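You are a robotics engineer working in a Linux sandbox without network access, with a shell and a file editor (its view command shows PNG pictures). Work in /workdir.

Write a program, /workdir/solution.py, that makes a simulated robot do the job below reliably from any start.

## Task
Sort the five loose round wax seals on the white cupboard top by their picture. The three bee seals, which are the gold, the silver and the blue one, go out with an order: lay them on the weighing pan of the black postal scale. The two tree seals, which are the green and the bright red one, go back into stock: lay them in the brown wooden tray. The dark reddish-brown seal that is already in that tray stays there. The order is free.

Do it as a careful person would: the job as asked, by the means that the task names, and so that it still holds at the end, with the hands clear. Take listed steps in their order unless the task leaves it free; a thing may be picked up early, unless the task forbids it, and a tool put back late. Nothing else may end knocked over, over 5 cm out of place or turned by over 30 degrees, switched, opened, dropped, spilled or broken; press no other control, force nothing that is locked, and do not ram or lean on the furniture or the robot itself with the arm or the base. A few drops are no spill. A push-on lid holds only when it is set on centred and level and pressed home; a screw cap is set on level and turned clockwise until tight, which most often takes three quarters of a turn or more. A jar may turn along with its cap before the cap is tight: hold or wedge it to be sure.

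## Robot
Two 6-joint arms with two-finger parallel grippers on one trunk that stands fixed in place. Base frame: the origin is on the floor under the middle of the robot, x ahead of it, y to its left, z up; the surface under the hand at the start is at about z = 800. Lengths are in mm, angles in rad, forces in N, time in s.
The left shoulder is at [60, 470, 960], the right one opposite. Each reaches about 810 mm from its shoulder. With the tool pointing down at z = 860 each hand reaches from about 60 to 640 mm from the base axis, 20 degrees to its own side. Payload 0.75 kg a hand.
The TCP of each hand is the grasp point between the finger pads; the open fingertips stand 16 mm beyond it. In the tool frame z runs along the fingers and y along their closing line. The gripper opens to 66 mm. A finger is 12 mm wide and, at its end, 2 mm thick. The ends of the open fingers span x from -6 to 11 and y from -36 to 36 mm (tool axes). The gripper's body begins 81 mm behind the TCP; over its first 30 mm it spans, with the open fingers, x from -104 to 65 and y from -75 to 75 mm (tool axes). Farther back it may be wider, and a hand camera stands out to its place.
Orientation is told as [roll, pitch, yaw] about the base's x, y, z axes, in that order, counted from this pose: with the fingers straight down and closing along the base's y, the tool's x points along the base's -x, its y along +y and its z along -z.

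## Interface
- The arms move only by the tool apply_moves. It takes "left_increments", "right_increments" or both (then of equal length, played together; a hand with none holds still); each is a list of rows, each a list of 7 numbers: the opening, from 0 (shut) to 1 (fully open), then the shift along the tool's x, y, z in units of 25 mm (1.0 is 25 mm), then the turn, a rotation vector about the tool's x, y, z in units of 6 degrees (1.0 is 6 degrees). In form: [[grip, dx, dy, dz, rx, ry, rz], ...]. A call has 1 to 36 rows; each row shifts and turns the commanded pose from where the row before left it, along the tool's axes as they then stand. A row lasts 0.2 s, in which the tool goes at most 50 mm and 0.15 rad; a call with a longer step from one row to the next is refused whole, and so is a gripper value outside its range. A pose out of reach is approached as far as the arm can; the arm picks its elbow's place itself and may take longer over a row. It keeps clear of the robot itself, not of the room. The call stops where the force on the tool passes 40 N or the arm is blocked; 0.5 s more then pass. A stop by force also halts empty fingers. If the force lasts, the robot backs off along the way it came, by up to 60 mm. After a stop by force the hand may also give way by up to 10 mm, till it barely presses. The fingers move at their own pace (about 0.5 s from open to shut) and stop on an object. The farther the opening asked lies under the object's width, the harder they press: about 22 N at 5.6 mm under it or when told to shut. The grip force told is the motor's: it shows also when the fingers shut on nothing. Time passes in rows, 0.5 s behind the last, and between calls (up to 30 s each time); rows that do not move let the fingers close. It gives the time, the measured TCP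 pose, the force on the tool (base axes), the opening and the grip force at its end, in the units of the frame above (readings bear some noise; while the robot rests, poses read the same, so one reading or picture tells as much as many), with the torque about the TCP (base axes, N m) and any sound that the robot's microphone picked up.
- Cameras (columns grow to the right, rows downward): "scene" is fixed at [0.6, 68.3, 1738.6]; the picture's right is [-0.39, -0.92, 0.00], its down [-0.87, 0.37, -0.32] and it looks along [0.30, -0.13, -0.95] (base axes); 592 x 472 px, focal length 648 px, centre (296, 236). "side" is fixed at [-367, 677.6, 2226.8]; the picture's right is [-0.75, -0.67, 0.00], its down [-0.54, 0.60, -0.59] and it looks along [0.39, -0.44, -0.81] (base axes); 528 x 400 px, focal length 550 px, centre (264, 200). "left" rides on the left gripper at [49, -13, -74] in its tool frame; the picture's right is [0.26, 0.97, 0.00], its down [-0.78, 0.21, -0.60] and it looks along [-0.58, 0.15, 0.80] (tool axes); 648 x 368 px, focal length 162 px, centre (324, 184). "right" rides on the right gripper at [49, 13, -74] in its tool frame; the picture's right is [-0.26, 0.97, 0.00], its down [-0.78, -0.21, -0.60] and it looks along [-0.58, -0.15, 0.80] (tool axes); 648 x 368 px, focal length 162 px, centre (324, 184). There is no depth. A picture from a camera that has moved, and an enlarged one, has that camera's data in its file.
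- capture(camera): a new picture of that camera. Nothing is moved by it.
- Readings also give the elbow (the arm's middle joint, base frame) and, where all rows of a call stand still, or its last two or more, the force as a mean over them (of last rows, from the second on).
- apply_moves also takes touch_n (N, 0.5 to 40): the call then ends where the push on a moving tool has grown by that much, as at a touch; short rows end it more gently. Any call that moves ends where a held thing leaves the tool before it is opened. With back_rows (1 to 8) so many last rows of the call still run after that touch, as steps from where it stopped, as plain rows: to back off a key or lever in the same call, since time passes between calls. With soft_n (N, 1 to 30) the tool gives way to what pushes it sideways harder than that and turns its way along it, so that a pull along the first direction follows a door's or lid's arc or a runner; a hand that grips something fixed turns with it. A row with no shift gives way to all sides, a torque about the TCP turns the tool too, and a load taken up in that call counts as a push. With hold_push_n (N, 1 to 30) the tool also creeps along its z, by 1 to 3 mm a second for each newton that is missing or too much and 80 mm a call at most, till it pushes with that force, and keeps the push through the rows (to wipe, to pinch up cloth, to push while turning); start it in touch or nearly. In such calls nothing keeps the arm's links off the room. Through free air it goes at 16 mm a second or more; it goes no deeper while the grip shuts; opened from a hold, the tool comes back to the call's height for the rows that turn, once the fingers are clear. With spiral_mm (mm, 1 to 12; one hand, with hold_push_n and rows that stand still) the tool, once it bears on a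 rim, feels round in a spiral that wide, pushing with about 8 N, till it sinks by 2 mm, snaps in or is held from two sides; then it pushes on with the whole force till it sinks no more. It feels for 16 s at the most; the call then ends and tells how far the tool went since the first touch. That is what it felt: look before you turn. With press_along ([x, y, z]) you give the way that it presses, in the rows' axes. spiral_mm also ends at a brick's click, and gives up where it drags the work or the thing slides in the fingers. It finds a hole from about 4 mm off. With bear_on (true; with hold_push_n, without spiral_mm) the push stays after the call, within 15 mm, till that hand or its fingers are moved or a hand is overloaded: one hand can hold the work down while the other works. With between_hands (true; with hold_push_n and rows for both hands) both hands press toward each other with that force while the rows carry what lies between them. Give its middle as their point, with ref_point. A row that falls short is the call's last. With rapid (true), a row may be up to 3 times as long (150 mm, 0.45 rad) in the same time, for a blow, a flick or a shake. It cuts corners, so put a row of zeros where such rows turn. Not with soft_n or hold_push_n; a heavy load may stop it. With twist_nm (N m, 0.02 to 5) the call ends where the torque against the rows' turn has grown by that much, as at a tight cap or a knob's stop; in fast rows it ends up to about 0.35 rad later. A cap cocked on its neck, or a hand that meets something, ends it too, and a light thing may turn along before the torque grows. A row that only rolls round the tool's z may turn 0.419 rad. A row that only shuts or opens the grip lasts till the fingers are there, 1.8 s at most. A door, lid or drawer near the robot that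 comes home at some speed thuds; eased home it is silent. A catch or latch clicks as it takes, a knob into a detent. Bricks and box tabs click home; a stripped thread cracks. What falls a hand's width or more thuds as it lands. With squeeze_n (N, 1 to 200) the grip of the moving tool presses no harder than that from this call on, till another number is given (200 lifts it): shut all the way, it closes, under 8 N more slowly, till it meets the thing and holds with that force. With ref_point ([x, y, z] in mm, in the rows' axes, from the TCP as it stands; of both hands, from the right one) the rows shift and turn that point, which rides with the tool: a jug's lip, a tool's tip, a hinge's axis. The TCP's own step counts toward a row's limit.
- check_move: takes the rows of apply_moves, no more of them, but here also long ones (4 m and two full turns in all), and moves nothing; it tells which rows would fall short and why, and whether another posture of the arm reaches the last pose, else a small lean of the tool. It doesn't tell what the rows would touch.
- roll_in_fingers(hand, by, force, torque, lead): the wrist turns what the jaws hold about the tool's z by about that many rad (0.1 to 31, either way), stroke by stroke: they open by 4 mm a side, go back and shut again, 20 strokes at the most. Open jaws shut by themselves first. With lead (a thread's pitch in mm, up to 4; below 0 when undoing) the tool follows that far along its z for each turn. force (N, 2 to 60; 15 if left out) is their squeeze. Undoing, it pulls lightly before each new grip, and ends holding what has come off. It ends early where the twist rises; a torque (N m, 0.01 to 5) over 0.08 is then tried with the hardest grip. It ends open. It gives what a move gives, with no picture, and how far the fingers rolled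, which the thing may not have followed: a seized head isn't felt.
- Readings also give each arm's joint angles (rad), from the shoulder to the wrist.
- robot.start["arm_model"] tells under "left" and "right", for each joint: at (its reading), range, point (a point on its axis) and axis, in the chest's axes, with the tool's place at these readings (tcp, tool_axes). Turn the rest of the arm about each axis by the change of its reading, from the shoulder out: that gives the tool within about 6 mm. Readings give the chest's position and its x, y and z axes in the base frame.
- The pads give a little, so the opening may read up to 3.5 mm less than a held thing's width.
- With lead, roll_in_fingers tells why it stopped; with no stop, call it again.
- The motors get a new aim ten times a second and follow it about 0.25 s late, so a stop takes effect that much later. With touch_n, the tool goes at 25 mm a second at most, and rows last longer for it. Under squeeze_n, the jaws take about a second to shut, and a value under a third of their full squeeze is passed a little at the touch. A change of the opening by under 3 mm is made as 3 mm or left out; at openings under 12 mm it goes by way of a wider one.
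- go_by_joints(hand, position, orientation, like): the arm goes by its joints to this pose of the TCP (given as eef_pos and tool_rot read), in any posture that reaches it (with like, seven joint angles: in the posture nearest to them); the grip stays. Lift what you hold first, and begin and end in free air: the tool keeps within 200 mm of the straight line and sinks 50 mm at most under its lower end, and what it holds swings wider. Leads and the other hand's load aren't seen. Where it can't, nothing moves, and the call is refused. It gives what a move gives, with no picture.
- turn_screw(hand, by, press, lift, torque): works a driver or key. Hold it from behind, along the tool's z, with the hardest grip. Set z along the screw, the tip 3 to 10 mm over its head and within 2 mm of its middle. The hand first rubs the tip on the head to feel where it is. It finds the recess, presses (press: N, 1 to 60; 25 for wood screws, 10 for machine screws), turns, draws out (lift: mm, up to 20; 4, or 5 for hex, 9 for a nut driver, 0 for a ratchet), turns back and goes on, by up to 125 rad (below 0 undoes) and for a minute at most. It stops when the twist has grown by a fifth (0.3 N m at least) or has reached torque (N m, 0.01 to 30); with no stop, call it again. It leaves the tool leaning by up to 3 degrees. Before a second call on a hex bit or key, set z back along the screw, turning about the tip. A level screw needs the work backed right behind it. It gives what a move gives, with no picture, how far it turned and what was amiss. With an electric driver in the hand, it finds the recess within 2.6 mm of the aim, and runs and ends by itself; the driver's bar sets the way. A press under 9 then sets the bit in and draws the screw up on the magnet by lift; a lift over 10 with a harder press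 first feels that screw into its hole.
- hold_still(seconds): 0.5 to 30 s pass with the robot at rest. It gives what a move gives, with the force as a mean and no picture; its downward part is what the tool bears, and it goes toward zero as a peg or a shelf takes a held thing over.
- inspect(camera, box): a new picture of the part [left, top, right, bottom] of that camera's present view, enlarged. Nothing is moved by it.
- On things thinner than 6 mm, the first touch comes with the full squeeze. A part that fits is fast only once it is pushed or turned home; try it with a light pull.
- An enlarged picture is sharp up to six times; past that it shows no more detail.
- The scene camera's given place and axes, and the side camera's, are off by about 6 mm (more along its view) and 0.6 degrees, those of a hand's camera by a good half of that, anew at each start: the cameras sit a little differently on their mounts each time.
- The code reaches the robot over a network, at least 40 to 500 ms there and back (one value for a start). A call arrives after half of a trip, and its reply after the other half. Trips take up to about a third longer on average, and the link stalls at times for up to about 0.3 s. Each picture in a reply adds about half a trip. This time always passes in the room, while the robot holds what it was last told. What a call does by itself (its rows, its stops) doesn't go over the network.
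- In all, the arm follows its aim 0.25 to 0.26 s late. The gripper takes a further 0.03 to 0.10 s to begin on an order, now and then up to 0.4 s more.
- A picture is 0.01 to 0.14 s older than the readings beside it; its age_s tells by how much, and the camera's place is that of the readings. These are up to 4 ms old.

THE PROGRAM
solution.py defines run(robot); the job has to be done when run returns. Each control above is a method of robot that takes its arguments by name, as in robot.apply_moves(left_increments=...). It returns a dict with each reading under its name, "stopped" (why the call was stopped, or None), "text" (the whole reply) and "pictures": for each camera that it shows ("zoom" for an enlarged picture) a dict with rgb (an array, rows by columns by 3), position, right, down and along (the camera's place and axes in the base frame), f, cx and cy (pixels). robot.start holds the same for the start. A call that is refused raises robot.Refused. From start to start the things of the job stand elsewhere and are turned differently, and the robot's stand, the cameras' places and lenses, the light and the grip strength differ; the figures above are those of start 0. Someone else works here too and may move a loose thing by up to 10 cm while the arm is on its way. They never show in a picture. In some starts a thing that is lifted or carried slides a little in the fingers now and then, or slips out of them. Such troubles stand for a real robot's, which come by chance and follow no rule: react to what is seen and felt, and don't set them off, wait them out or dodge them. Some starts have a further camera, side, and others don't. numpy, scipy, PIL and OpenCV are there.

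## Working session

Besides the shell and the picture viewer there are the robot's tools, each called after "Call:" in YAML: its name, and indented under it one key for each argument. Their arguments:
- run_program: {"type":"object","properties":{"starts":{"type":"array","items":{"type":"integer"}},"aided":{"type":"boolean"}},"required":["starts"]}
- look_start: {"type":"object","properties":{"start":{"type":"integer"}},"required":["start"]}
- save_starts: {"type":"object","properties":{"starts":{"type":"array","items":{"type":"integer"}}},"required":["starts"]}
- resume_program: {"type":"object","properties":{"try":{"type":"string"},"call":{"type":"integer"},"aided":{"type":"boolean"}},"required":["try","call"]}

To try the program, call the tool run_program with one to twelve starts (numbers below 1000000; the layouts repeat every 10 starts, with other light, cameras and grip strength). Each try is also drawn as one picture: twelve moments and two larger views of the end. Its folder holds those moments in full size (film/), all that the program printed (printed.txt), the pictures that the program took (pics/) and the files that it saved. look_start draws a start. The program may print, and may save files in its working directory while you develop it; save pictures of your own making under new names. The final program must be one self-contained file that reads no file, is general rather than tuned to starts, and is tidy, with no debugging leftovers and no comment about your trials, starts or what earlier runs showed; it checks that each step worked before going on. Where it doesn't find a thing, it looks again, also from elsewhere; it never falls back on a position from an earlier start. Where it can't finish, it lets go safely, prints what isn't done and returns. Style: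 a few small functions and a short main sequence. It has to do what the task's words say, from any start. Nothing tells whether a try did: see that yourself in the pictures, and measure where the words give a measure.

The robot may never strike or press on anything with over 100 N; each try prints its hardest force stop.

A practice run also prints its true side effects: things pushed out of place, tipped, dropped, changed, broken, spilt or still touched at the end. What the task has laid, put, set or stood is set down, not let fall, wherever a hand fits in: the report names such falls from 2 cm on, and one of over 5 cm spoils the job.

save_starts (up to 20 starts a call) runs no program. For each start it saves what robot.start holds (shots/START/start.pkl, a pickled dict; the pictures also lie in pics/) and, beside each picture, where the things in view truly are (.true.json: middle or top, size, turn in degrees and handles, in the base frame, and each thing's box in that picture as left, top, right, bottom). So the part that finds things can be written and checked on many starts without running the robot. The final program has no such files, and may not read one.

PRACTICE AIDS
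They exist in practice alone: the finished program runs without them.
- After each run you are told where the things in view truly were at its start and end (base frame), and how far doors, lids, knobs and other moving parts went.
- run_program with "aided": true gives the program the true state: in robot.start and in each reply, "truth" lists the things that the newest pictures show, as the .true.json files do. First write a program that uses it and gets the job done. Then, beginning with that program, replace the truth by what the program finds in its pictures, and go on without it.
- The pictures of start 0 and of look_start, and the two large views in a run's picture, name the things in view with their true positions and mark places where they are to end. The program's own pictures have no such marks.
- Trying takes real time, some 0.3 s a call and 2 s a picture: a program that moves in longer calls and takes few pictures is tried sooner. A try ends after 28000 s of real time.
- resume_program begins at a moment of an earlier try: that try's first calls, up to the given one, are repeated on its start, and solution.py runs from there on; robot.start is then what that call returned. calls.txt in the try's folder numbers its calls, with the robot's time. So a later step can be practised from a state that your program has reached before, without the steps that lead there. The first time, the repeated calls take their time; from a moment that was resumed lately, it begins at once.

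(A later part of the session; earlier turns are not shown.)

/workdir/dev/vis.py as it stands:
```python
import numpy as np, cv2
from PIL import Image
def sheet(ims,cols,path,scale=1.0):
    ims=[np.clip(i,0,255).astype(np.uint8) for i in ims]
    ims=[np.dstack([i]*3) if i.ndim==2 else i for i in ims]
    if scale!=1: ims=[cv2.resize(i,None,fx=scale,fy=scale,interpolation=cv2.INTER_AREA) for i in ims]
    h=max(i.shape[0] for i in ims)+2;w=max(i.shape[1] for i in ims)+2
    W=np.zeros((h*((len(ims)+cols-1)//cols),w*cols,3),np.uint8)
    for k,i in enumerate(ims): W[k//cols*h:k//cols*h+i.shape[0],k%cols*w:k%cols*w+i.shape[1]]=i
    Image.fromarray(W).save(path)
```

```bash
cd /workdir && cat dev/sol.py && cat dev/tail.py && cat dev/ed.py && ls . dev
```

```text
"""Sort the wax seals: the bees onto the scale's pan, the trees into the wooden tray.

The fixed camera maps the seals. The arms' readings are off by millimetres and degrees,
so each hand finds its true pose from the mapped seals in its own camera.
Lengths are in mm; a hand's pose is the point between its fingertips and the tool's axes.
"""
import itertools
from dataclasses import dataclass, replace

import cv2
import numpy as np
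from scipy.ndimage import map_coordinates, maximum_filter
from scipy.optimize import least_squares, minimize
from scipy.spatial.transform import Rotation

TABLE = 800.0
RIM = TABLE + 18                    # top of the scale and of the tray's walls
AREA = np.array([[220, -380], [600, 400]])
SEAL_RADIUS, SEAL_HEIGHT = 16.5, 4.0
GOALS = {"gold": "scale", "silver": "scale", "blue": "scale", "green": "tray", "red": "tray"}
VIEWPOINTS = [(350, 50), (290, 10), (400, 130), (330, 220), (440, 220)]   # for the left hand; mirrored for the right
DRIFT = [4.0, 4.0, 1.5, 0.006, 0.006, 0.02]   # of a hand's error from one picture to the next
TIP = 16.0                          # from the TCP to the fingertips
FULL_OPENING, OPENING = 66.0, 50.0
UP = np.array([0.0, 0.0, 1.0])
DOWN = np.diag([-1.0, 1.0, -1.0])   # the tool's axes at zero roll, pitch and yaw


class Retry(Exception):
    """A step did not work out; the hand draws back and the top is looked at afresh."""


def turn(axes, degrees):
    return Rotation.from_euler(axes, degrees, degrees=True).as_matrix()


def grid(low, high, step):
    """The (x, y) points of a rectangle, as an array of rows by columns by 2."""
    return np.stack(np.meshgrid(*(np.arange(a, b + 1e-6, step) for a, b in zip(low, high)), indexing="ij"), -1)


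def at_height(xy, z):
    return np.concatenate([xy, np.full((*np.shape(xy)[:-1], 1), z)], -1)


# ---------------------------------------------------------------- seeing

@dataclass
class View:
    """A picture with its camera; a hand's camera also knows where the fingers are."""
    rgb: np.ndarray
    position: np.ndarray
    axes: np.ndarray
    f: float
    centre: np.ndarray
    fingers: tuple = None

    @classmethod
    def of(cls, picture):
        axes = np.stack([picture[k] for k in ("right", "down", "along")], 1)
        return cls(picture["rgb"].astype(np.float32), np.array(picture["position"]), axes,
                   picture["f"], np.array([picture["cx"], picture["cy"]]))

    def project(self, points):
        local = (points - self.position) @ self.axes
        return local[..., :2] / np.maximum(local[..., 2:], 1.0) * self.f + self.centre

    def locate(self, pixel, z):
        ray = self.axes @ np.append((pixel - self.centre) / self.f, 1)
        return self.position + ray * (z - self.position[2]) / ray[2]

    def shows(self, points):
        pixels = self.project(points)
        seen = ((pixels > 1) & (pixels < np.array(self.rgb.shape[1::-1]) - 1)).all(-1)
        if self.fingers:
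            tip, axes, opening = self.fingers
            eye, rays = (self.position - tip) @ axes, (points - self.position) @ axes
            x, y, _ = np.moveaxis(eye - rays * eye[2] / np.maximum(rays[..., 2:], 1.0), -1, 0)
            seen &= (x > 6) | (abs(y) < opening / 2 - 0.5)
        return seen

    def box(self, points):
        pixels, size = self.project(points).reshape(-1, 2), self.rgb.shape[1::-1]
        low = np.clip(pixels.min(0), 0, np.subtract(size, 40))
        return [int(v) for v in (*low, *np.clip(pixels.max(0), low + 40, size))]

    def sample(self, points):
        """The colours at a grid of points, as shares of the top's white, and which are seen."""
        pixels = (self.project(points) - 0.5).astype(np.float32)
        colours = cv2.remap(self.rgb, pixels, None, cv2.INTER_LINEAR, borderMode=cv2.BORDER_REPLICATE)
        return colours / self.white(), self.shows(points)

    def white(self):
        pixels = self.rgb[::4, ::4].reshape(-1, 3)
        level = pixels.min(1)
        return np.median(pixels[level >= 0.7 * np.percentile(level, 97)], 0) + 1


def colour_name(colours):
    """Name a seal by its colour ratios, which hold in shadow and under glare."""
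    red, green, blue = np.log(colours + 0.1).mean(0)
    if red - green > 0.25 and green - blue < 0.13:
        return "red"
    if red - green > 0.42:
        return "brown"
    if green - blue > 0.06:
        return "green" if green - red > 0.05 else "gold"
    return "blue" if blue - green > 0.12 else "silver"


def find_discs(view, low, high, step=0.5):
    """Seal-sized discs as (score, colour, pixel), best first. Their edges face one middle, all the way round."""
    points = at_height(grid(low, high, step), TABLE + SEAL_HEIGHT / 2)
    colours, seen = view.sample(points)
    image = np.log(colours + 0.05)
    image = cv2.GaussianBlur(image, (0, 0), 0.7 / step) - cv2.GaussianBlur(image, (0, 0), 3 / step)
    slope = (cv2.Sobel(image, -1, 0, 1) + 1j * cv2.Sobel(image, -1, 1, 0)) / (8 * step)
    edges = (slope ** 2).mean(2) / ((abs(slope) ** 2).mean(2) + 0.008 ** 2) * seen
    offsets = grid((-18, -18), (18, 18), step) @ [1, 1j]
    ring, n = (abs(offsets) >= 11) & (abs(offsets) <= 18), len(offsets) // 2
    sectors = (np.angle(offsets[ring]) * 4 / np.pi % 8).astype(int)
    facing = ring * np.exp(2j * np.angle(offsets))
    fit = cv2.filter2D(edges.real, -1, facing.real) + cv2.filter2D(edges.imag, -1, facing.imag)
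    fit = cv2.GaussianBlur(fit, (0, 0), 1 / step) / ring.sum()
    peaks = (fit == maximum_filter(fit, n)) & (fit > 0.3)
    discs = []
    for i, j in np.argwhere(peaks[n:-n, n:-n]) + n:
        around = np.s_[i - n:i + n + 1, j - n:j + n + 1]
        if seen[around][ring].mean() > 0.9:
            shares = np.bincount(sectors, (edges[around] * facing.conj()).real[ring]) / np.bincount(sectors)
            discs.append((np.sort(shares)[:4].mean(), colour_name(colours[around][abs(offsets) < 14]), view.project(points[i, j])))
    return sorted((disc for disc in discs if disc[0] > 0.2), key=lambda disc: -disc[0])


def hsv(colours):
    return np.moveaxis(cv2.cvtColor(colours.astype(np.float32), cv2.COLOR_RGB2HSV), -1, 0)


def is_black(colours):
    return colours.max(-1) < 0.4


def is_wood(colours):
    hue, saturation, value = hsv(colours)
    return (hue > 12) & (hue < 50) & (saturation > 0.3) & (value > 0.08)


@dataclass
class Place:
    """The scale or the tray. `room` is the part of it in which seals may lie."""
    side: str
    size: tuple
    room: tuple
    floor: float
    looks: callable
    keys: tuple = ()                # where a key may be, from the middle
    middle: np.ndarray = None
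    axes: np.ndarray = None

    def margin(self, xy):
        """How far a point lies inside the room."""
        return (np.divide(self.room, 2) - abs((xy - self.middle) @ self.axes)).min(-1)

    def covers(self, xy, border=0):
        return (abs((xy - self.middle) @ self.axes) < np.divide(self.size, 2) + border).all(-1)


PLACES = {"scale": Place("left", (220, 170), (104, 146), RIM, is_black, tuple(itertools.product((-86, 86), (-55, 55)))),
          "tray": Place("right", (170, 130), (164, 124), TABLE + 3, is_wood)}


def find_place(place, views):
    """The place at the pose where its outline best parts its own colour from the rest."""
    points = at_height(grid(*AREA, 2), (TABLE + RIM) / 2)
    votes = np.zeros(points.shape[:2], np.float32)
    for view in views:
        colours, seen = view.sample(points)
        votes += (2 * place.looks(colours) - 1) * seen
    offsets, fits = grid((-150, -150), (150, 150), 2), []
    for angle in range(0, 180, 3):
        axes = turn("z", angle)[:2, :2]
        outside = (abs(offsets @ axes) - np.divide(place.size, 2)).max(-1)
        inner, outer = (outside < 0) & (outside > -12), (outside > 0) & (outside < 12)
        score = cv2.filter2D(votes, -1, inner / inner.sum() - outer / outer.sum(), borderType=cv2.BORDER_CONSTANT)
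        peak = np.unravel_index(score.argmax(), score.shape)
        fits.append((score[peak] / 2, points[peak][:2], axes))
    score, middle, axes = max(fits, key=lambda fit: fit[0])
    note("place", place.side, score, middle, np.degrees(np.arctan2(axes[1, 0], axes[0, 0])))
    return replace(place, middle=middle, axes=axes) if score > 0.4 else None


class Top:
    """What is known of the cupboard top: the two places and where each seal lies."""

    def __init__(self, robot):
        whole = View.of(robot.capture(camera="scene")["pictures"]["scene"])
        self.views, self.tiles, self.sightings = [whole], [], {}
        for y in np.linspace(AREA[0, 1], AREA[1, 1] - 290, 3):
            low, high = (AREA[0, 0], y), (AREA[1, 0], y + 290)
            box = whole.box(at_height(grid(low, high, 10), TABLE))
            self.tiles.append(View.of(robot.inspect(camera="scene", box=box)["pictures"]["zoom"]))
            self.add_seals(self.tiles[-1])
        self.find_places()

    def add_seals(self, view):
        known = {colour for colour, sighting in self.sightings.items() if view.fingers}
        for score, colour, pixel in find_discs(view, *AREA):
            if colour not in known and score > self.sightings.get(colour, (0.5,))[0]:
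                self.sightings[colour] = score, view, pixel

    def find_places(self):
        self.places = {name: find_place(place, self.views) for name, place in PLACES.items()}
        self.seals = {}
        for colour, (_, view, pixel) in self.sightings.items():
            self.seals[colour] = view.locate(pixel, TABLE + SEAL_HEIGHT / 2)
            for place in filter(None, self.places.values()):
                raised = view.locate(pixel, place.floor + SEAL_HEIGHT / 2)
                if place.covers(raised[:2]):
                    self.seals[colour] = raised
        note("seals", {c: (np.round(p, 1).tolist(), round(float(self.sightings[c][0]), 2)) for c, p in self.seals.items()})

    def add(self, view):
        self.views.append(view)
        self.add_seals(view)
        self.find_places()

    def to_do(self, goal):
        """The seals that belong in this place and are not seen there."""
        place = self.places[goal]
        done = [c for c, seal in self.seals.items() if place and place.margin(seal[:2]) > SEAL_RADIUS - 2]
        return [colour for colour in GOALS if GOALS[colour] == goal and colour not in done]

    def obstacles(self, but):
        """Points on all that the hand has to stay clear of, other than the seal `but`."""
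        circle = np.array([turn("z", angle)[0] for angle in range(0, 360, 15)]) * SEAL_RADIUS
        points = [seal + circle + UP * SEAL_HEIGHT / 2 for colour, seal in self.seals.items() if colour != but]
        for place in filter(None, self.places.values()):
            half = np.divide(place.size, 2)
            outline = grid(-half, half, 5)
            outline = outline[(abs(outline) > half - 1).any(-1)]
            points.append(at_height(place.middle + outline @ place.axes.T, RIM + 2))
            points += [at_height(place.middle + place.axes @ key, RIM + 3) + circle for key in place.keys]
        floor = at_height(grid(*AREA, 3), TABLE)
        unknown = np.all([np.linalg.norm(floor - seal, axis=-1) > 1.5 * SEAL_RADIUS for seal in self.seals.values()]
                         + [~place.covers(floor[..., :2], 12) for place in self.places.values() if place], 0)
        coloured, vivid = np.zeros((2, *unknown.shape), np.uint8)
        for view in self.views:
            colours, seen = view.sample(floor)
            hue, saturation, value = hsv(colours)
            coloured |= unknown & seen & (saturation > 0.35) & (value > 0.15)
            vivid |= unknown & seen & (saturation > 0.45) & (value > 0.1) & (hue > 60) & (hue < 300)
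        low, tall = (cv2.morphologyEx(mask, cv2.MORPH_OPEN, np.ones((3, 3))) for mask in (coloured, vivid))
        with_handle = cv2.dilate(tall, cv2.getStructuringElement(cv2.MORPH_ELLIPSE, (17, 17)))
        for mask, height in ((low, 12), (with_handle, 40), (with_handle, 75), (tall, 98)):
            points.append(floor[::2, ::2][mask[::2, ::2] > 0] + UP * height)
        return np.concatenate(points)

    def grooves(self, seal):
        """Points on long dark lines near a seal, such as the gap between the top and its doors."""
        floor = at_height(grid(seal[:2] - 60, seal[:2] + 60, 1), TABLE)
        colours, seen = max((tile.sample(floor) for tile in self.tiles), key=lambda sample: sample[1].sum())
        dark = cv2.morphologyEx(colours.mean(2), cv2.MORPH_BLACKHAT, np.ones((7, 1))) > 0.08
        return floor[cv2.morphologyEx((dark & seen).astype(np.uint8), cv2.MORPH_OPEN, np.ones((1, 25))) > 0]


# ---------------------------------------------------------------- a hand

class Hand:
    def __init__(self, robot, side):
        self.robot, self.side, self.sign = robot, side, 1 if side == "left" else -1
        self.read(robot.start)
        self.command, self.opening = self.reading, OPENING
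        self.wide = View.of(robot.start["pictures"][side])
        self.camera_axes = self.reading[1].T @ self.wide.axes
        self.camera_offset = np.array([49.0, -13.0 * self.sign, -74.0 - TIP])
        self.mount = None                # the camera's shift on its mount, in tool axes
        self.error = np.zeros(6)         # true pose less read pose: shift and rotation vector
        self.doubt = np.diag([15, 15, 8, 0.07, 0.07, 0.07]) ** 2
        tip, axes = self.reading
        self.fingertip_box = self.box(tip + at_height(grid((-25, -45), (20, 45), 5), 0) @ axes.T)
        self.fingertip_pictures = []
        model = robot.start["arm_model"][side]
        shoulder, elbow, wrist = np.array(model["point"])[[1, 3, 5]]
        self.shoulder = shoulder + robot.start["chest position"]
        self.reach = np.linalg.norm(elbow - shoulder) + np.linalg.norm(wrist - elbow)
        self.length = np.linalg.norm(model["tcp"] - wrist) + TIP

    def read(self, reply):
        axes = Rotation.from_euler("xyz", reply[f"{self.side}_tool_rot"]).as_matrix() @ DOWN
        self.reading = reply[f"{self.side}_eef_pos"] + TIP * axes[:, 2], axes
        self.width, self.push = reply[f"{self.side}_grip_width"], reply[f"{self.side}_ft_force"][2]

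    def pose(self, error=None):
        error = self.error if error is None else error
        return self.reading[0] + error[:3], Rotation.from_rotvec(error[3:]).as_matrix() @ self.reading[1]

    def as_read(self, tip, axes):
        return tip - self.error[:3], Rotation.from_rotvec(-self.error[3:]).as_matrix() @ axes

    def slack(self, tip, axes):
        """How much farther the arm could stretch at this pose."""
        tip, axes = self.as_read(tip, axes)
        return self.reach - np.linalg.norm(tip - self.length * axes[:, 2] - self.shoulder)

    def drive(self, tip, axes, step=30.0):
        """Move the commanded pose, in the readings' terms, in a straight line and let the arm settle."""
        start, start_axes = self.command
        shift = tip - start - TIP * (axes - start_axes)[:, 2]
        rotation = Rotation.from_matrix(start_axes.T @ axes).as_rotvec()
< truncated lines 311-334 >
...f):
        return self.command[0] - self.reading[0]

    def holds(self):
        return self.opening == 0 and self.width > 20

    def park(self):
        tip = self.command[0]
        if tip[2] < TABLE + 150:
            self.shift(UP * (TABLE + 150 - tip[2]), 20)
        self.drive(np.array([280, 460 * self.sign, TABLE + 230]), DOWN)

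    def corrected(self, view, error=None):
        tip, axes = self.pose(error)
        offset = self.camera_offset + (0 if self.mount is None else self.mount)
        return replace(view, position=tip + axes @ offset, axes=axes @ self.camera_axes,
                       fingers=(tip, axes, self.width))

    def box(self, points):
        return self.corrected(self.wide).box(points)

    def look(self, box=None):
        """A picture from the hand's camera, enlarged to the box if one is given."""
        if box is None:
            view = View.of(self.robot.capture(camera=self.side)["pictures"][self.side])
        else:
            view = View.of(self.robot.inspect(camera=self.side, box=box)["pictures"]["zoom"])
        axes = view.axes @ self.camera_axes.T
        self.reading = view.position - axes @ self.camera_offset, axes
        return self.corrected(view)

    def find_mount(self):
        """Find the camera's shift on its mount by fitting the fingertips' outline to its pictures."""
        view = self.look(self.fingertip_box)
        self.fingertip_pictures.append(np.log(view.rgb.mean(2) + 10))
        tip, axes, opening = view.fingers
        corners = np.array([[7.8, 13.4, -20], [5, 2.2, 0], [5, 0.2, 0], [-4.6, 0.2, 0], [-13, 2.6, -20]]) + [0, opening / 2, 0]
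        shares = np.linspace(0.1, 0.9, 10)[:, None]
        edges = [(corners[i] * [1, side, 1], corners[i + 1] * [1, side, 1], side) for side in (-1, 1) for i in (0, 2, 3)]
        outline = tip + np.concatenate([a + (b - a) * shares for a, b, _ in edges]) @ axes.T
        lines = [side * np.subtract(*view.project(tip + np.array([a, b]) @ axes.T)) for a, b, side in edges]
        outward = np.repeat([[dy, -dx] / np.hypot(dx, dy) for dx, dy in lines], len(shares), 0)

        def contrast(mounts, blur):
            pixels, steps = view.project(outline - (mounts @ axes.T)[:, None]) - 0.5, []
            for picture in self.fingertip_pictures:
                image = cv2.GaussianBlur(picture, (0, 0), blur)
                out, inside = (map_coordinates(image, (pixels + s * blur * outward).T[::-1], order=1, mode="nearest") for s in (1.5, -1.5))
                steps.append(np.tanh((out - inside) / 0.6))
            return np.max(steps, 0).mean(0)

        mount = np.zeros(3)
        for span, step, blur in ((np.array([12, 12, 27]), 1.5, 4), (2, 0.5, 2), (0.8, 0.2, 1.5)):
            steps = np.array(list(itertools.product(*(np.arange(-s, s + 0.01, step) for s in span * np.ones(3)))))
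            mounts = mount + steps @ self.camera_axes.T
            scores = contrast(mounts, blur)
            mount = mounts[scores.argmax()]
        note("mount", self.side, mount, scores.max())
        if scores.max() > 0.76:
            self.mount = mount

    def locate(self, seals):
        """Look at mapped seals and correct the hand's pose by them; gives the colours that fit."""
        points = np.array(list(seals.values()))
        before, prior = self.error, self.doubt + np.diag(DRIFT) ** 2
        weights = np.linalg.inv(np.linalg.cholesky(prior))
        gates = (25, 8) if self.is_level() else (70, 15, 8)
        view = self.look(self.box(points[:, None] + at_height(grid((-1, -1), (1, 1), 2).reshape(-1, 2), 0) * (gates[0] + 10)))

        def fit(matches):
            def residuals(error):
                seen = self.corrected(view, error)
                misses = [(seen.locate(pixel, seals[c][2]) - seals[c])[:2] / 0.7 for c, pixel in matches.items()]
                return np.concatenate([*misses, weights @ (error - before)])
            result = least_squares(residuals, before, x_scale=np.sqrt(prior.diagonal()))
            return result.cost - 8 * len(matches), result.x, np.linalg.inv(result.jac.T @ result.jac), list(matches)

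        for gate in gates:
            seen, matches = self.corrected(view), {}
            for score, colour, pixel in find_discs(seen, points[:, :2].min(0) - gate - 25, points[:, :2].max(0) + gate + 25):
                if colour in seals and np.linalg.norm(seen.locate(pixel, seals[colour][2]) - seals[colour]) < gate:
                    matches.setdefault(colour, pixel)
            subsets = itertools.chain(*(itertools.combinations(matches, n) for n in range(max(0, len(matches) - 2), len(matches) + 1)))
            cost, self.error, self.doubt, colours = min((fit({c: matches[c] for c in subset}) for subset in subsets), key=lambda r: r[0])
        note("locate", self.side, list(matches), len(colours), cost + 8 * len(colours), self.error[:3], np.degrees(self.error[3:]), "sd", np.sqrt(self.doubt.diagonal()) * [1, 1, 1, 57, 57, 57])
        return colours

    def in_view(self, seals, middle, radius):
        """The seal at the middle, and those within the radius that the camera can see."""
        view = self.corrected(self.wide)
        return {c: p for c, p in seals.items() if np.linalg.norm(p - middle) <= radius * view.shows(p)}

    def is_level(self):
        """Whether the hand's tilt is known well enough for both fingertips to meet the top."""
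        return self.doubt.diagonal()[3:5].max() < np.radians(1.3) ** 2


# ---------------------------------------------------------------- planning

def clearance(points, tip, axes, opening):
    """The least gap between the points and the fingers or the gripper's body."""
    x, y, z = ((points - tip) @ axes).T
    rise = np.clip(-z, 0, 70)
    fingers = np.max([abs(x) - 5 - 0.42 * rise, abs(y) - opening / 2 - 2 - 0.57 * rise, z], 0)
    body = np.max([x - 65, -104 - x, abs(y) - 75, z + 81 + TIP], 0)
    camera = np.max([abs(x - 55) - 25, abs(y) - 35, z + 72], 0)
    return min(fingers.min(), body.min(), camera.min())


def orientation(yaw, lean):
    """Tool axes with a level closing line, the fingertips leaning away from the camera's side."""
    return turn("ZY", (yaw, -lean)) @ DOWN


def bearing(hand, point):
    return np.degrees(np.arctan2(*(point - hand.shoulder)[1::-1]))


def plan_grasp(hand, seal, place, obstacles, grooves):
    """The yaw and lean that are in reach and leave the most room, here and on the way to the place."""
    tip = seal - UP * SEAL_HEIGHT / 2
    way = np.linspace(at_height(tip[:2], RIM + 15), at_height(place.middle, RIM + 15), 6)[:4]
    options = []
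    for twist, lean in itertools.product(range(-90, 91, 10), range(0, 25, 3)):
        yaw = bearing(hand, tip) + twist
        axes = orientation(yaw, lean)
        slack = hand.slack(tip + UP * 55, axes)
        if slack > 10:
            gap = min(clearance(obstacles, tip, axes, OPENING), *(clearance(obstacles, p, axes, 32) for p in way))
            on_groove = len(grooves) and clearance(grooves + UP * 3, tip, axes, OPENING) < 2
            options.append((min(gap, 9) + min(slack, 30) / 10 - lean / 4 - abs(twist) / 40 - 4 * on_groove, gap, slack, on_groove, yaw, lean))
    if not options:
        raise Retry("a seal is out of reach")
    note("grasp", max(options))
    return max(options)[-2:]


def plan_spot(hand, place, seals, obstacles, yaw, lean):
    """Where to lay a seal: well inside the place and clear of the others, leaving room for more."""
    half = np.divide(place.room, 2) - SEAL_RADIUS - 14
    options = []
    near = obstacles[np.linalg.norm(obstacles[:, :2] - place.middle, axis=1) < 220]
    for xy in place.middle + grid(-half, half, 7).reshape(-1, 2) @ place.axes.T:
        tip = at_height(xy, place.floor)
        apart = min([np.linalg.norm(xy - seal[:2]) - 2 * SEAL_RADIUS for seal in seals] + [99])
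        for twist in range(-90, 91, 15):
            axes = orientation(bearing(hand, tip) + twist, lean)
            if hand.slack(at_height(xy, RIM + 35), axes) > 15:
                gap = min(clearance(near, tip, axes, 42), apart)
                options.append((min(gap, 16) - abs(bearing(hand, tip) + twist - yaw) / 60 + np.linalg.norm(xy - place.middle) / 100, gap, tip, axes))
    best = max(options, key=lambda option: option[0])
    note("spot", best[:3])
    return best[2:]


# ---------------------------------------------------------------- handling

def overlook(hand, top, goal):
    """Look over the top from above; this fixes the hand's pose and fills in what the map lacks."""
    hand.opening = OPENING
    for x, y in VIEWPOINTS:
        hand.drive(np.array([x, y * hand.sign, TABLE + 185]), DOWN)
        if hand.mount is None:
            hand.find_mount()
        if hand.mount is not None and top.seals and len(hand.locate(top.seals)) >= 3 and hand.is_level():
            top.add(hand.look())
            if top.places[goal] and set(top.to_do(goal)) <= set(top.seals):
                return
    raise Retry(f"the {hand.side} hand does not find all it needs")


def aim(hand, seals, colour, radius=0):
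    """Look at a seal, with its neighbours within the radius; gives the way from the fingertips to its foot."""
    if colour not in hand.locate(hand.in_view(seals, seals[colour], radius)):
        raise Retry(f"the {colour} seal is not where it was")
    return seals[colour] - UP * SEAL_HEIGHT / 2 - hand.pose()[0]


def touch_down(hand):
    """Sink in small steps until the fingertips stand on something; gives the height there."""
    heights, pushes = [hand.pose()[0][2]], [hand.push]
    for _ in range(24):
        hand.shift(-2.5 * UP)
        heights.append(hand.pose()[0][2])
        stalled = -np.diff(heights) < 1
        if stalled[-1] and hand.push > np.median(pushes) + 4 or stalled[-3:].sum() == 3:
            return heights[-1]
        pushes.append(hand.push)
    raise Retry("the fingers meet no surface")


def pick(hand, seals, colour, yaw, lean):
    seal, axes = seals[colour], orientation(yaw, lean)
    lead = -min(lean / 4, 4) * orientation(yaw, 0)[:, 0]
    hand.go(at_height(seal[:2], TABLE + 150), axes)
    hand.go(at_height(seal[:2], TABLE + 110), axes)
    hand.locate(hand.in_view(seals, seal, 300))
    hand.go(seal + UP * 45, axes)
    aim(hand, seals, colour, 130)
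    hand.go(seal + lead + hand.lag() + UP * 18, axes)
    hand.shift(aim(hand, seals, colour) + lead + UP * 3, 8)
    height = touch_down(hand) - (seal[2] - SEAL_HEIGHT / 2)
    hand.locate({colour: seal})
    miss = (seal + lead - UP * SEAL_HEIGHT / 2 - hand.pose()[0]) @ axes
    note("at touch", height, miss)
    if abs(height) > 10 or abs(miss[0]) > 3.5 or abs(miss[1]) > 6:
        raise Retry(f"the fingertips do not stand beside the {colour} seal")
    hand.error[2] -= height
    hand.open_to(0)
    note("gripped", hand.width)
    if not hand.holds():
        raise Retry(f"the {colour} seal is not in the fingers")


def lay(hand, spot, axes):
    tip, now = hand.pose()
    hand.go(at_height(tip[:2], RIM + 30), now, 10)
    hand.go(at_height(spot[:2], RIM + 30), axes, 20)
    hand.go(spot + UP * 3, axes, 10)
    if not hand.holds():
        raise Retry("the seal has slipped out of the fingers")
    hand.shift(spot + UP * 3 - hand.pose()[0], 8)
    let_go(hand)


def let_go(hand):
    """Set down what the hand holds, take the push off it and open."""
    note("set down", touch_down(hand))
    hand.shift(4 * UP)
    hand.open_to(hand.width + 12)


def sort_seal(hand, top, colour):
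    note("=====", colour)
    seal, place, obstacles = top.seals[colour], top.places[GOALS[colour]], top.obstacles(but=colour)
    yaw, lean = plan_grasp(hand, seal, place, obstacles, top.grooves(seal))
    spot, axes = plan_spot(hand, place, [p for c, p in top.seals.items() if c != colour], obstacles, yaw, lean)
    pick(hand, top.seals, colour, yaw, lean)
    lay(hand, spot, axes)


def sort_next(robot, hands, tries):
    """Look afresh and move one seal, the least tried first; false when none is left to move."""
    top = Top(robot)
    for goal in sorted(filter(top.to_do, PLACES), key=lambda goal: min(tries[c] for c in top.to_do(goal))):
        hand = hands[goal]
        try:
            overlook(hand, top, goal)
            if top.to_do(goal):
                colour = min(top.to_do(goal), key=tries.get)
                tries[colour] += 1
                sort_seal(hand, top, colour)
                return True
        except Retry as trouble:
            print(f"Once more: {trouble}.")
            if hand.holds():
                let_go(hand)
            return True
        finally:
            hand.park()
    return False


def run(robot):
    hands = {goal: Hand(robot, place.side) for goal, place in PLACES.items()}
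    for hand in hands.values():
        hand.park()
        hand.find_mount()
    tries = dict.fromkeys(GOALS, 0)
    for _ in range(12):
        if not sort_next(robot, hands, tries):
            print("All five seals are sorted.")
            return
    print("Not done")


# ================= debug harness
import pickle, time, traceback
np.set_printoptions(precision=1, suppress=True, linewidth=250, legacy="1.25")
_TR = []
def note(*a):
    def f(v):
        if isinstance(v, (float, np.floating)): return f"{v:.2f}"
        if isinstance(v, tuple): return "(" + " ".join(f(x) for x in v) + ")"
        return str(v)
    _TR.append(f"[{_R.n}] " + " ".join(f(v) for v in a))
class _Rec:
    def __init__(s, robot):
        s.robot, s.start, s.Refused, s.log, s.n = robot, robot.start, robot.Refused, [("start", {}, robot.start)], 0
    def __getattr__(s, name):
        def call(**k):
            r = getattr(s.robot, name)(**k); s.n += 1
            s.log.append((name, k, r)); return r
        return call
_run = run
def run(robot):
    global _R, print
    _R = _Rec(robot); real = print
    def print(*a):
        note("PRINT", *a); real(*a)
    try:
        _run(_R)
    except Exception:
        note(traceback.format_exc()); raise
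    finally:
        note("cpu", time.process_time())
        open("trace.txt", "w").write("\n".join(_TR) + "\n")
        for _, _, r in _R.log:
            for p in r.get("pictures", {}).values():
                p["jpg"] = cv2.imencode(".png", p.pop("rgb"))[1]
        pickle.dump(_R.log, open("log.pkl", "wb"))
s=open('/workdir/dev/sol.py').read()
def rep(a,b):
    global s
    assert s.count(a)==1,(s.count(a),a)
    s=s.replace(a,b)
def between(a,b,new):
    global s
    i=s.index(a);j=s.index(b,i) if b else len(s)
    s=s[:i]+new+s[j:]
def save():
    open('/workdir/dev/sol.py','w').write(s)
    open('/workdir/solution.py','w').write(s+open('/workdir/dev/tail.py').read())
.:
data
dev
pics
runs
shots
solution.py
start0

dev:
a.png
ed.py
ev.py
fp.py
hands.png
left.png
lib0.py
mk.py
per.py
pnp.py
rep.py
replay.py
right.png
scenes00.png
scenes01.png
scenes10.png
scenes11.png
show.py
sol.py
t1.py
t10.py
t11.py
t2.py
t3.py
t4.py
t5.py
t6.py
t7.py
t8.py
t9.py
tail.py
truth.py
tune.py
vis.py
```

```bash
cd /workdir && sed -n 300,345p dev/sol.py; cat dev/tune.py; cat dev/ev.py; cat dev/rep.py; ls runs data
```

```text
    def slack(self, tip, axes):
        """How much farther the arm could stretch at this pose."""
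        tip, axes = self.as_read(tip, axes)
        return self.reach - np.linalg.norm(tip - self.length * axes[:, 2] - self.shoulder)

    def drive(self, tip, axes, step=30.0):
        """Move the commanded pose, in the readings' terms, in a straight line and let the arm settle."""
        start, start_axes = self.command
        shift = tip - start - TIP * (axes - start_axes)[:, 2]
        rotation = Rotation.from_matrix(start_axes.T @ axes).as_rotvec()
        count = int(min(34, 1 + max(np.linalg.norm(shift) / step, np.linalg.norm(rotation) / 0.12)))
        grip, rows = self.opening / FULL_OPENING, []
        for i in range(count):
            now = start_axes @ Rotation.from_rotvec(rotation * i / count).as_matrix()
            rows.append([grip, *(shift @ now / count / 25).tolist(), *(np.degrees(rotation) / count / 6).tolist()])
        reply = self.robot.apply_moves(**{f"{self.side}_increments": rows + [[grip] + [0.0] * 6] * 2})
        self.read(reply)
        self.command = tip, axes
        note("drive", self.side, reply["clock"], "cmd", tip, "read", self.reading[0], "true", self.pose()[0], "tilt", np.degrees(self.pose()[1][2, :2]), "F", reply[f"{self.side}_ft_force"], "w", self.width, reply["stopped"])
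        if reply["stopped"] or np.linalg.norm(self.reading[0] - tip) > 35:
            self.command = self.reading
            raise Retry(f"the {self.side} arm was stopped: {reply['stopped']}")

    def go(self, tip, axes, step=30.0):
        self.drive(*self.as_read(tip, axes), step)

    def shift(self, by, step=10.0):
        self.drive(self.command[0] + by, self.command[1], step)

    def open_to(self, opening):
        self.opening = opening
        self.shift(np.zeros(3))

    def lag(self):
        return self.command[0] - self.reading[0]

    def holds(self):
        return self.opening == 0 and self.width > 20

    def park(self):
        tip = self.command[0]
        if tip[2] < TABLE + 150:
            self.shift(UP * (TABLE + 150 - tip[2]), 20)
        self.drive(np.array([280, 460 * self.sign, TABLE + 230]), DOWN)

    def corrected(self, view, error=None):
from ev import *
P=pickle.load(open('/tmp/P.pkl','rb'))
def score(col,seen,mode='hp',ns=8,worst=.5,r0=11,r1=18,hp=3,floor=.008):
    step=.5;image=np.log(col.astype(np.float32)+.05)
    g=lambda s:(lambda im:(cv2.Sobel(im,-1,0,1)+1j*cv2.Sobel(im,-1,1,0))/(8*step))(cv2.GaussianBlur(image,(0,0),s/step))
    lp=g(.7);h=lp-g(hp)
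    if mode=='hp': edges=(h**2).mean(2)/((abs(h)**2).mean(2)+floor**2)
    if mode=='prod': edges=(h*lp).mean(2)/((abs(h*lp)).mean(2)+floor**2)
    if mode=='gate': edges=(lp**2).mean(2)/((abs(lp)**2).mean(2)+(abs(lp-h)**2).mean(2)+floor**2)
    off=grid((-27,-27),(27,27),step)@[1,1j];ring=(abs(off)>=r0)&(abs(off)<=r1)
    sec=(np.angle(off[ring])*ns/2/np.pi%ns).astype(int)
    sh=np.bincount(sec,(edges*seen*np.exp(-2j*np.angle(off))).real[ring])/np.bincount(sec)
    return np.sort(sh)[:int(ns*worst)].mean()
for cfg in [dict(mode='gate',ns=16,**k) for k in (dict(hp=2),dict(hp=5),dict(r0=12.5),dict(r0=12.5,r1=17),dict(r0=13,r1=19),dict(r0=12,floor=.004),dict(r0=12,floor=.015),dict(r0=12,worst=.7))]+[dict(ns=16,hp=1.5,floor=.005,r0=12.5),dict(ns=16,hp=2,floor=.005,r0=13,r1=19),dict(ns=16,hp=2,floor=.005,r0=12,r1=18)]:
    S=np.array([score(p[3],p[4],**cfg) for p in P]);true=np.array([p[0] is not None for p in P]);tile=np.array([p[1]=='tile' for p in P]);br=np.array([p[0]=='brown' for p in P])
    print(cfg,'tile true',np.percentile(S[true&tile&~br],[0,2,50]).round(2),'false',np.sort(S[~true&tile])[::-1][[0,5,20]].round(2),'| hand true',np.percentile(S[true&~tile&~br],[0,2,50]).round(2),'false',np.sort(S[~true&~tile])[::-1][[0,5,20]].round(2))
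import sys,pickle,glob,numpy as np,cv2
sys.path.insert(0,'/workdir/dev')
import sol
from sol import *
from vis import sheet
def views(pattern='*',step=1):
    for f in sorted(glob.glob(f'/workdir/data/{pattern}.pkl')):
        for e in pickle.load(open(f,'rb'))[::step]:
            yield e,View(cv2.imdecode(e['jpg'],cv2.IMREAD_UNCHANGED).astype(np.float32),*e['cam'])
def scoremap(v,low,high,res=1,off=0.1,blur=1,floor=0.015,r0=11,r1=18,pre=0):
    points=at_height(grid(low,high,res),802)
    colours,seen=v.sample(points)
    image=cv2.GaussianBlur(np.log(colours+off),(0,0),blur/res)
    slope=(cv2.Sobel(image,-1,0,1)+1j*cv2.Sobel(image,-1,1,0))/8/res
    edges=(slope**2).mean(2)/((abs(slope)**2).mean(2)+floor**2)*seen
    offsets=grid((-18,-18),(18,18),res)@[1,1j]
    ring=(abs(offsets)>=r0)&(abs(offsets)<=r1)
    kernel=ring*np.exp(2j*np.angle(offsets))/ring.sum()
    score=cv2.filter2D(edges.real,-1,kernel.real)+cv2.filter2D(edges.imag,-1,kernel.imag)
    vis=cv2.filter2D(seen.astype(np.float32),-1,ring/ring.sum(),borderType=cv2.BORDER_CONSTANT)
    return points,cv2.GaussianBlur(score,(0,0),1/res),vis,colours
if __name__=='__main__':
    cfgs=[dict(),dict(off=.04),dict(floor=.007),dict(res=.5,blur=.5),dict(res=.5,blur=.5,floor=.008,off=.05),dict(res=.5,blur=.7,floor=.008,off=.05),dict(res=.5,blur=.5,floor=.008,off=.05,r0=10,r1=17),dict(floor=.007,r0=10,r1=17)]
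    R=[{} for c in cfgs]
    for e,v in views():
        kind='tile' if e['kind']=='tile' else 'high' if e['z']>890 else 'close'
        if kind=='tile' and e['call']%3: continue
        for col,p in e['seals'].items():
            if kind=='close' and col not in e['asked']: continue
            if not v.shows(p): continue
            for cfg,r in zip(cfgs,R):
                pts,sc,vis,_=scoremap(v,p[:2]-32,p[:2]+32,**cfg)
                d=np.linalg.norm(pts-p,axis=-1) if p[2]<803 else np.linalg.norm(pts-v.locate(v.project(p),802),axis=-1)
                if d.min()>1 or vis.flat[d.argmin()]<.92: break
                r.setdefault((kind,col),[]).append(sc[d<5].max())
    for cfg,r in zip(cfgs,R):
        print(cfg)
        for kind in('tile','high','close'):
            print('   ',kind,*[f"{c}:{len(r[kind,c])} {np.percentile(r[kind,c],[3,15,50]).round(2)}" for c in('silver','gold','blue','brown') if (kind,c) in r])
import sys,pickle,numpy as np,re
np.set_printoptions(precision=0,suppress=True,linewidth=200)
def moves(L):
    "true displacements of things, with call numbers"
    known={};out=[]
    for i,(n,k,r) in enumerate(L):
        T=r.get('truth') or []
        if not r.get('pictures'): continue
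        names={t['name'] for t in T if 'centre' in t}
        for name in names:
            P=[np.array(t['centre']) for t in T if t['name']==name and 'centre' in t]
            K=known.setdefault(name,[])
            for p in P:
                if not any(np.linalg.norm(p-q)<2.5 for q in K):
                    if K and i>7: out.append((i,name,p,[t.get('tilt') for t in T if t['name']==name and 'centre' in t and np.allclose(t['centre'],p)][0]))
                    K.append(p)
    return out
for r in sys.argv[2:]:
    print('=======',r)
    ev=[]
    for l in open(f'runs/{r}/trace.txt'):
        m=re.match(r'\[(\d+)\] (.*)',l)
        if m and re.search(sys.argv[1],m[2]): ev.append((int(m[1]),m[2][:170]))
    if 'TRUE' in sys.argv[1]:
        L=pickle.load(open(f'runs/{r}/log.pkl','rb'))
        ev+=[(i,f'   TRUE {n} {p} tilt {t}') for i,n,p,t in moves(L) if 'pellet' not in n]
    for i,t in sorted(ev,key=lambda e:e[0]): print(i,t)
data:
007_start0.pkl
007_start2.pkl
007_start7.pkl
008_start3.pkl
008_start5.pkl
008_start8.pkl

runs:
002_start0
003_start12
003_start15
003_start3
003_start4
003_start7
003_start8
004_start6
005_start0
005_start1
006_start0
006_start1
007_start0
007_start2
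007_start7
008_start3
008_start5
008_start8
```

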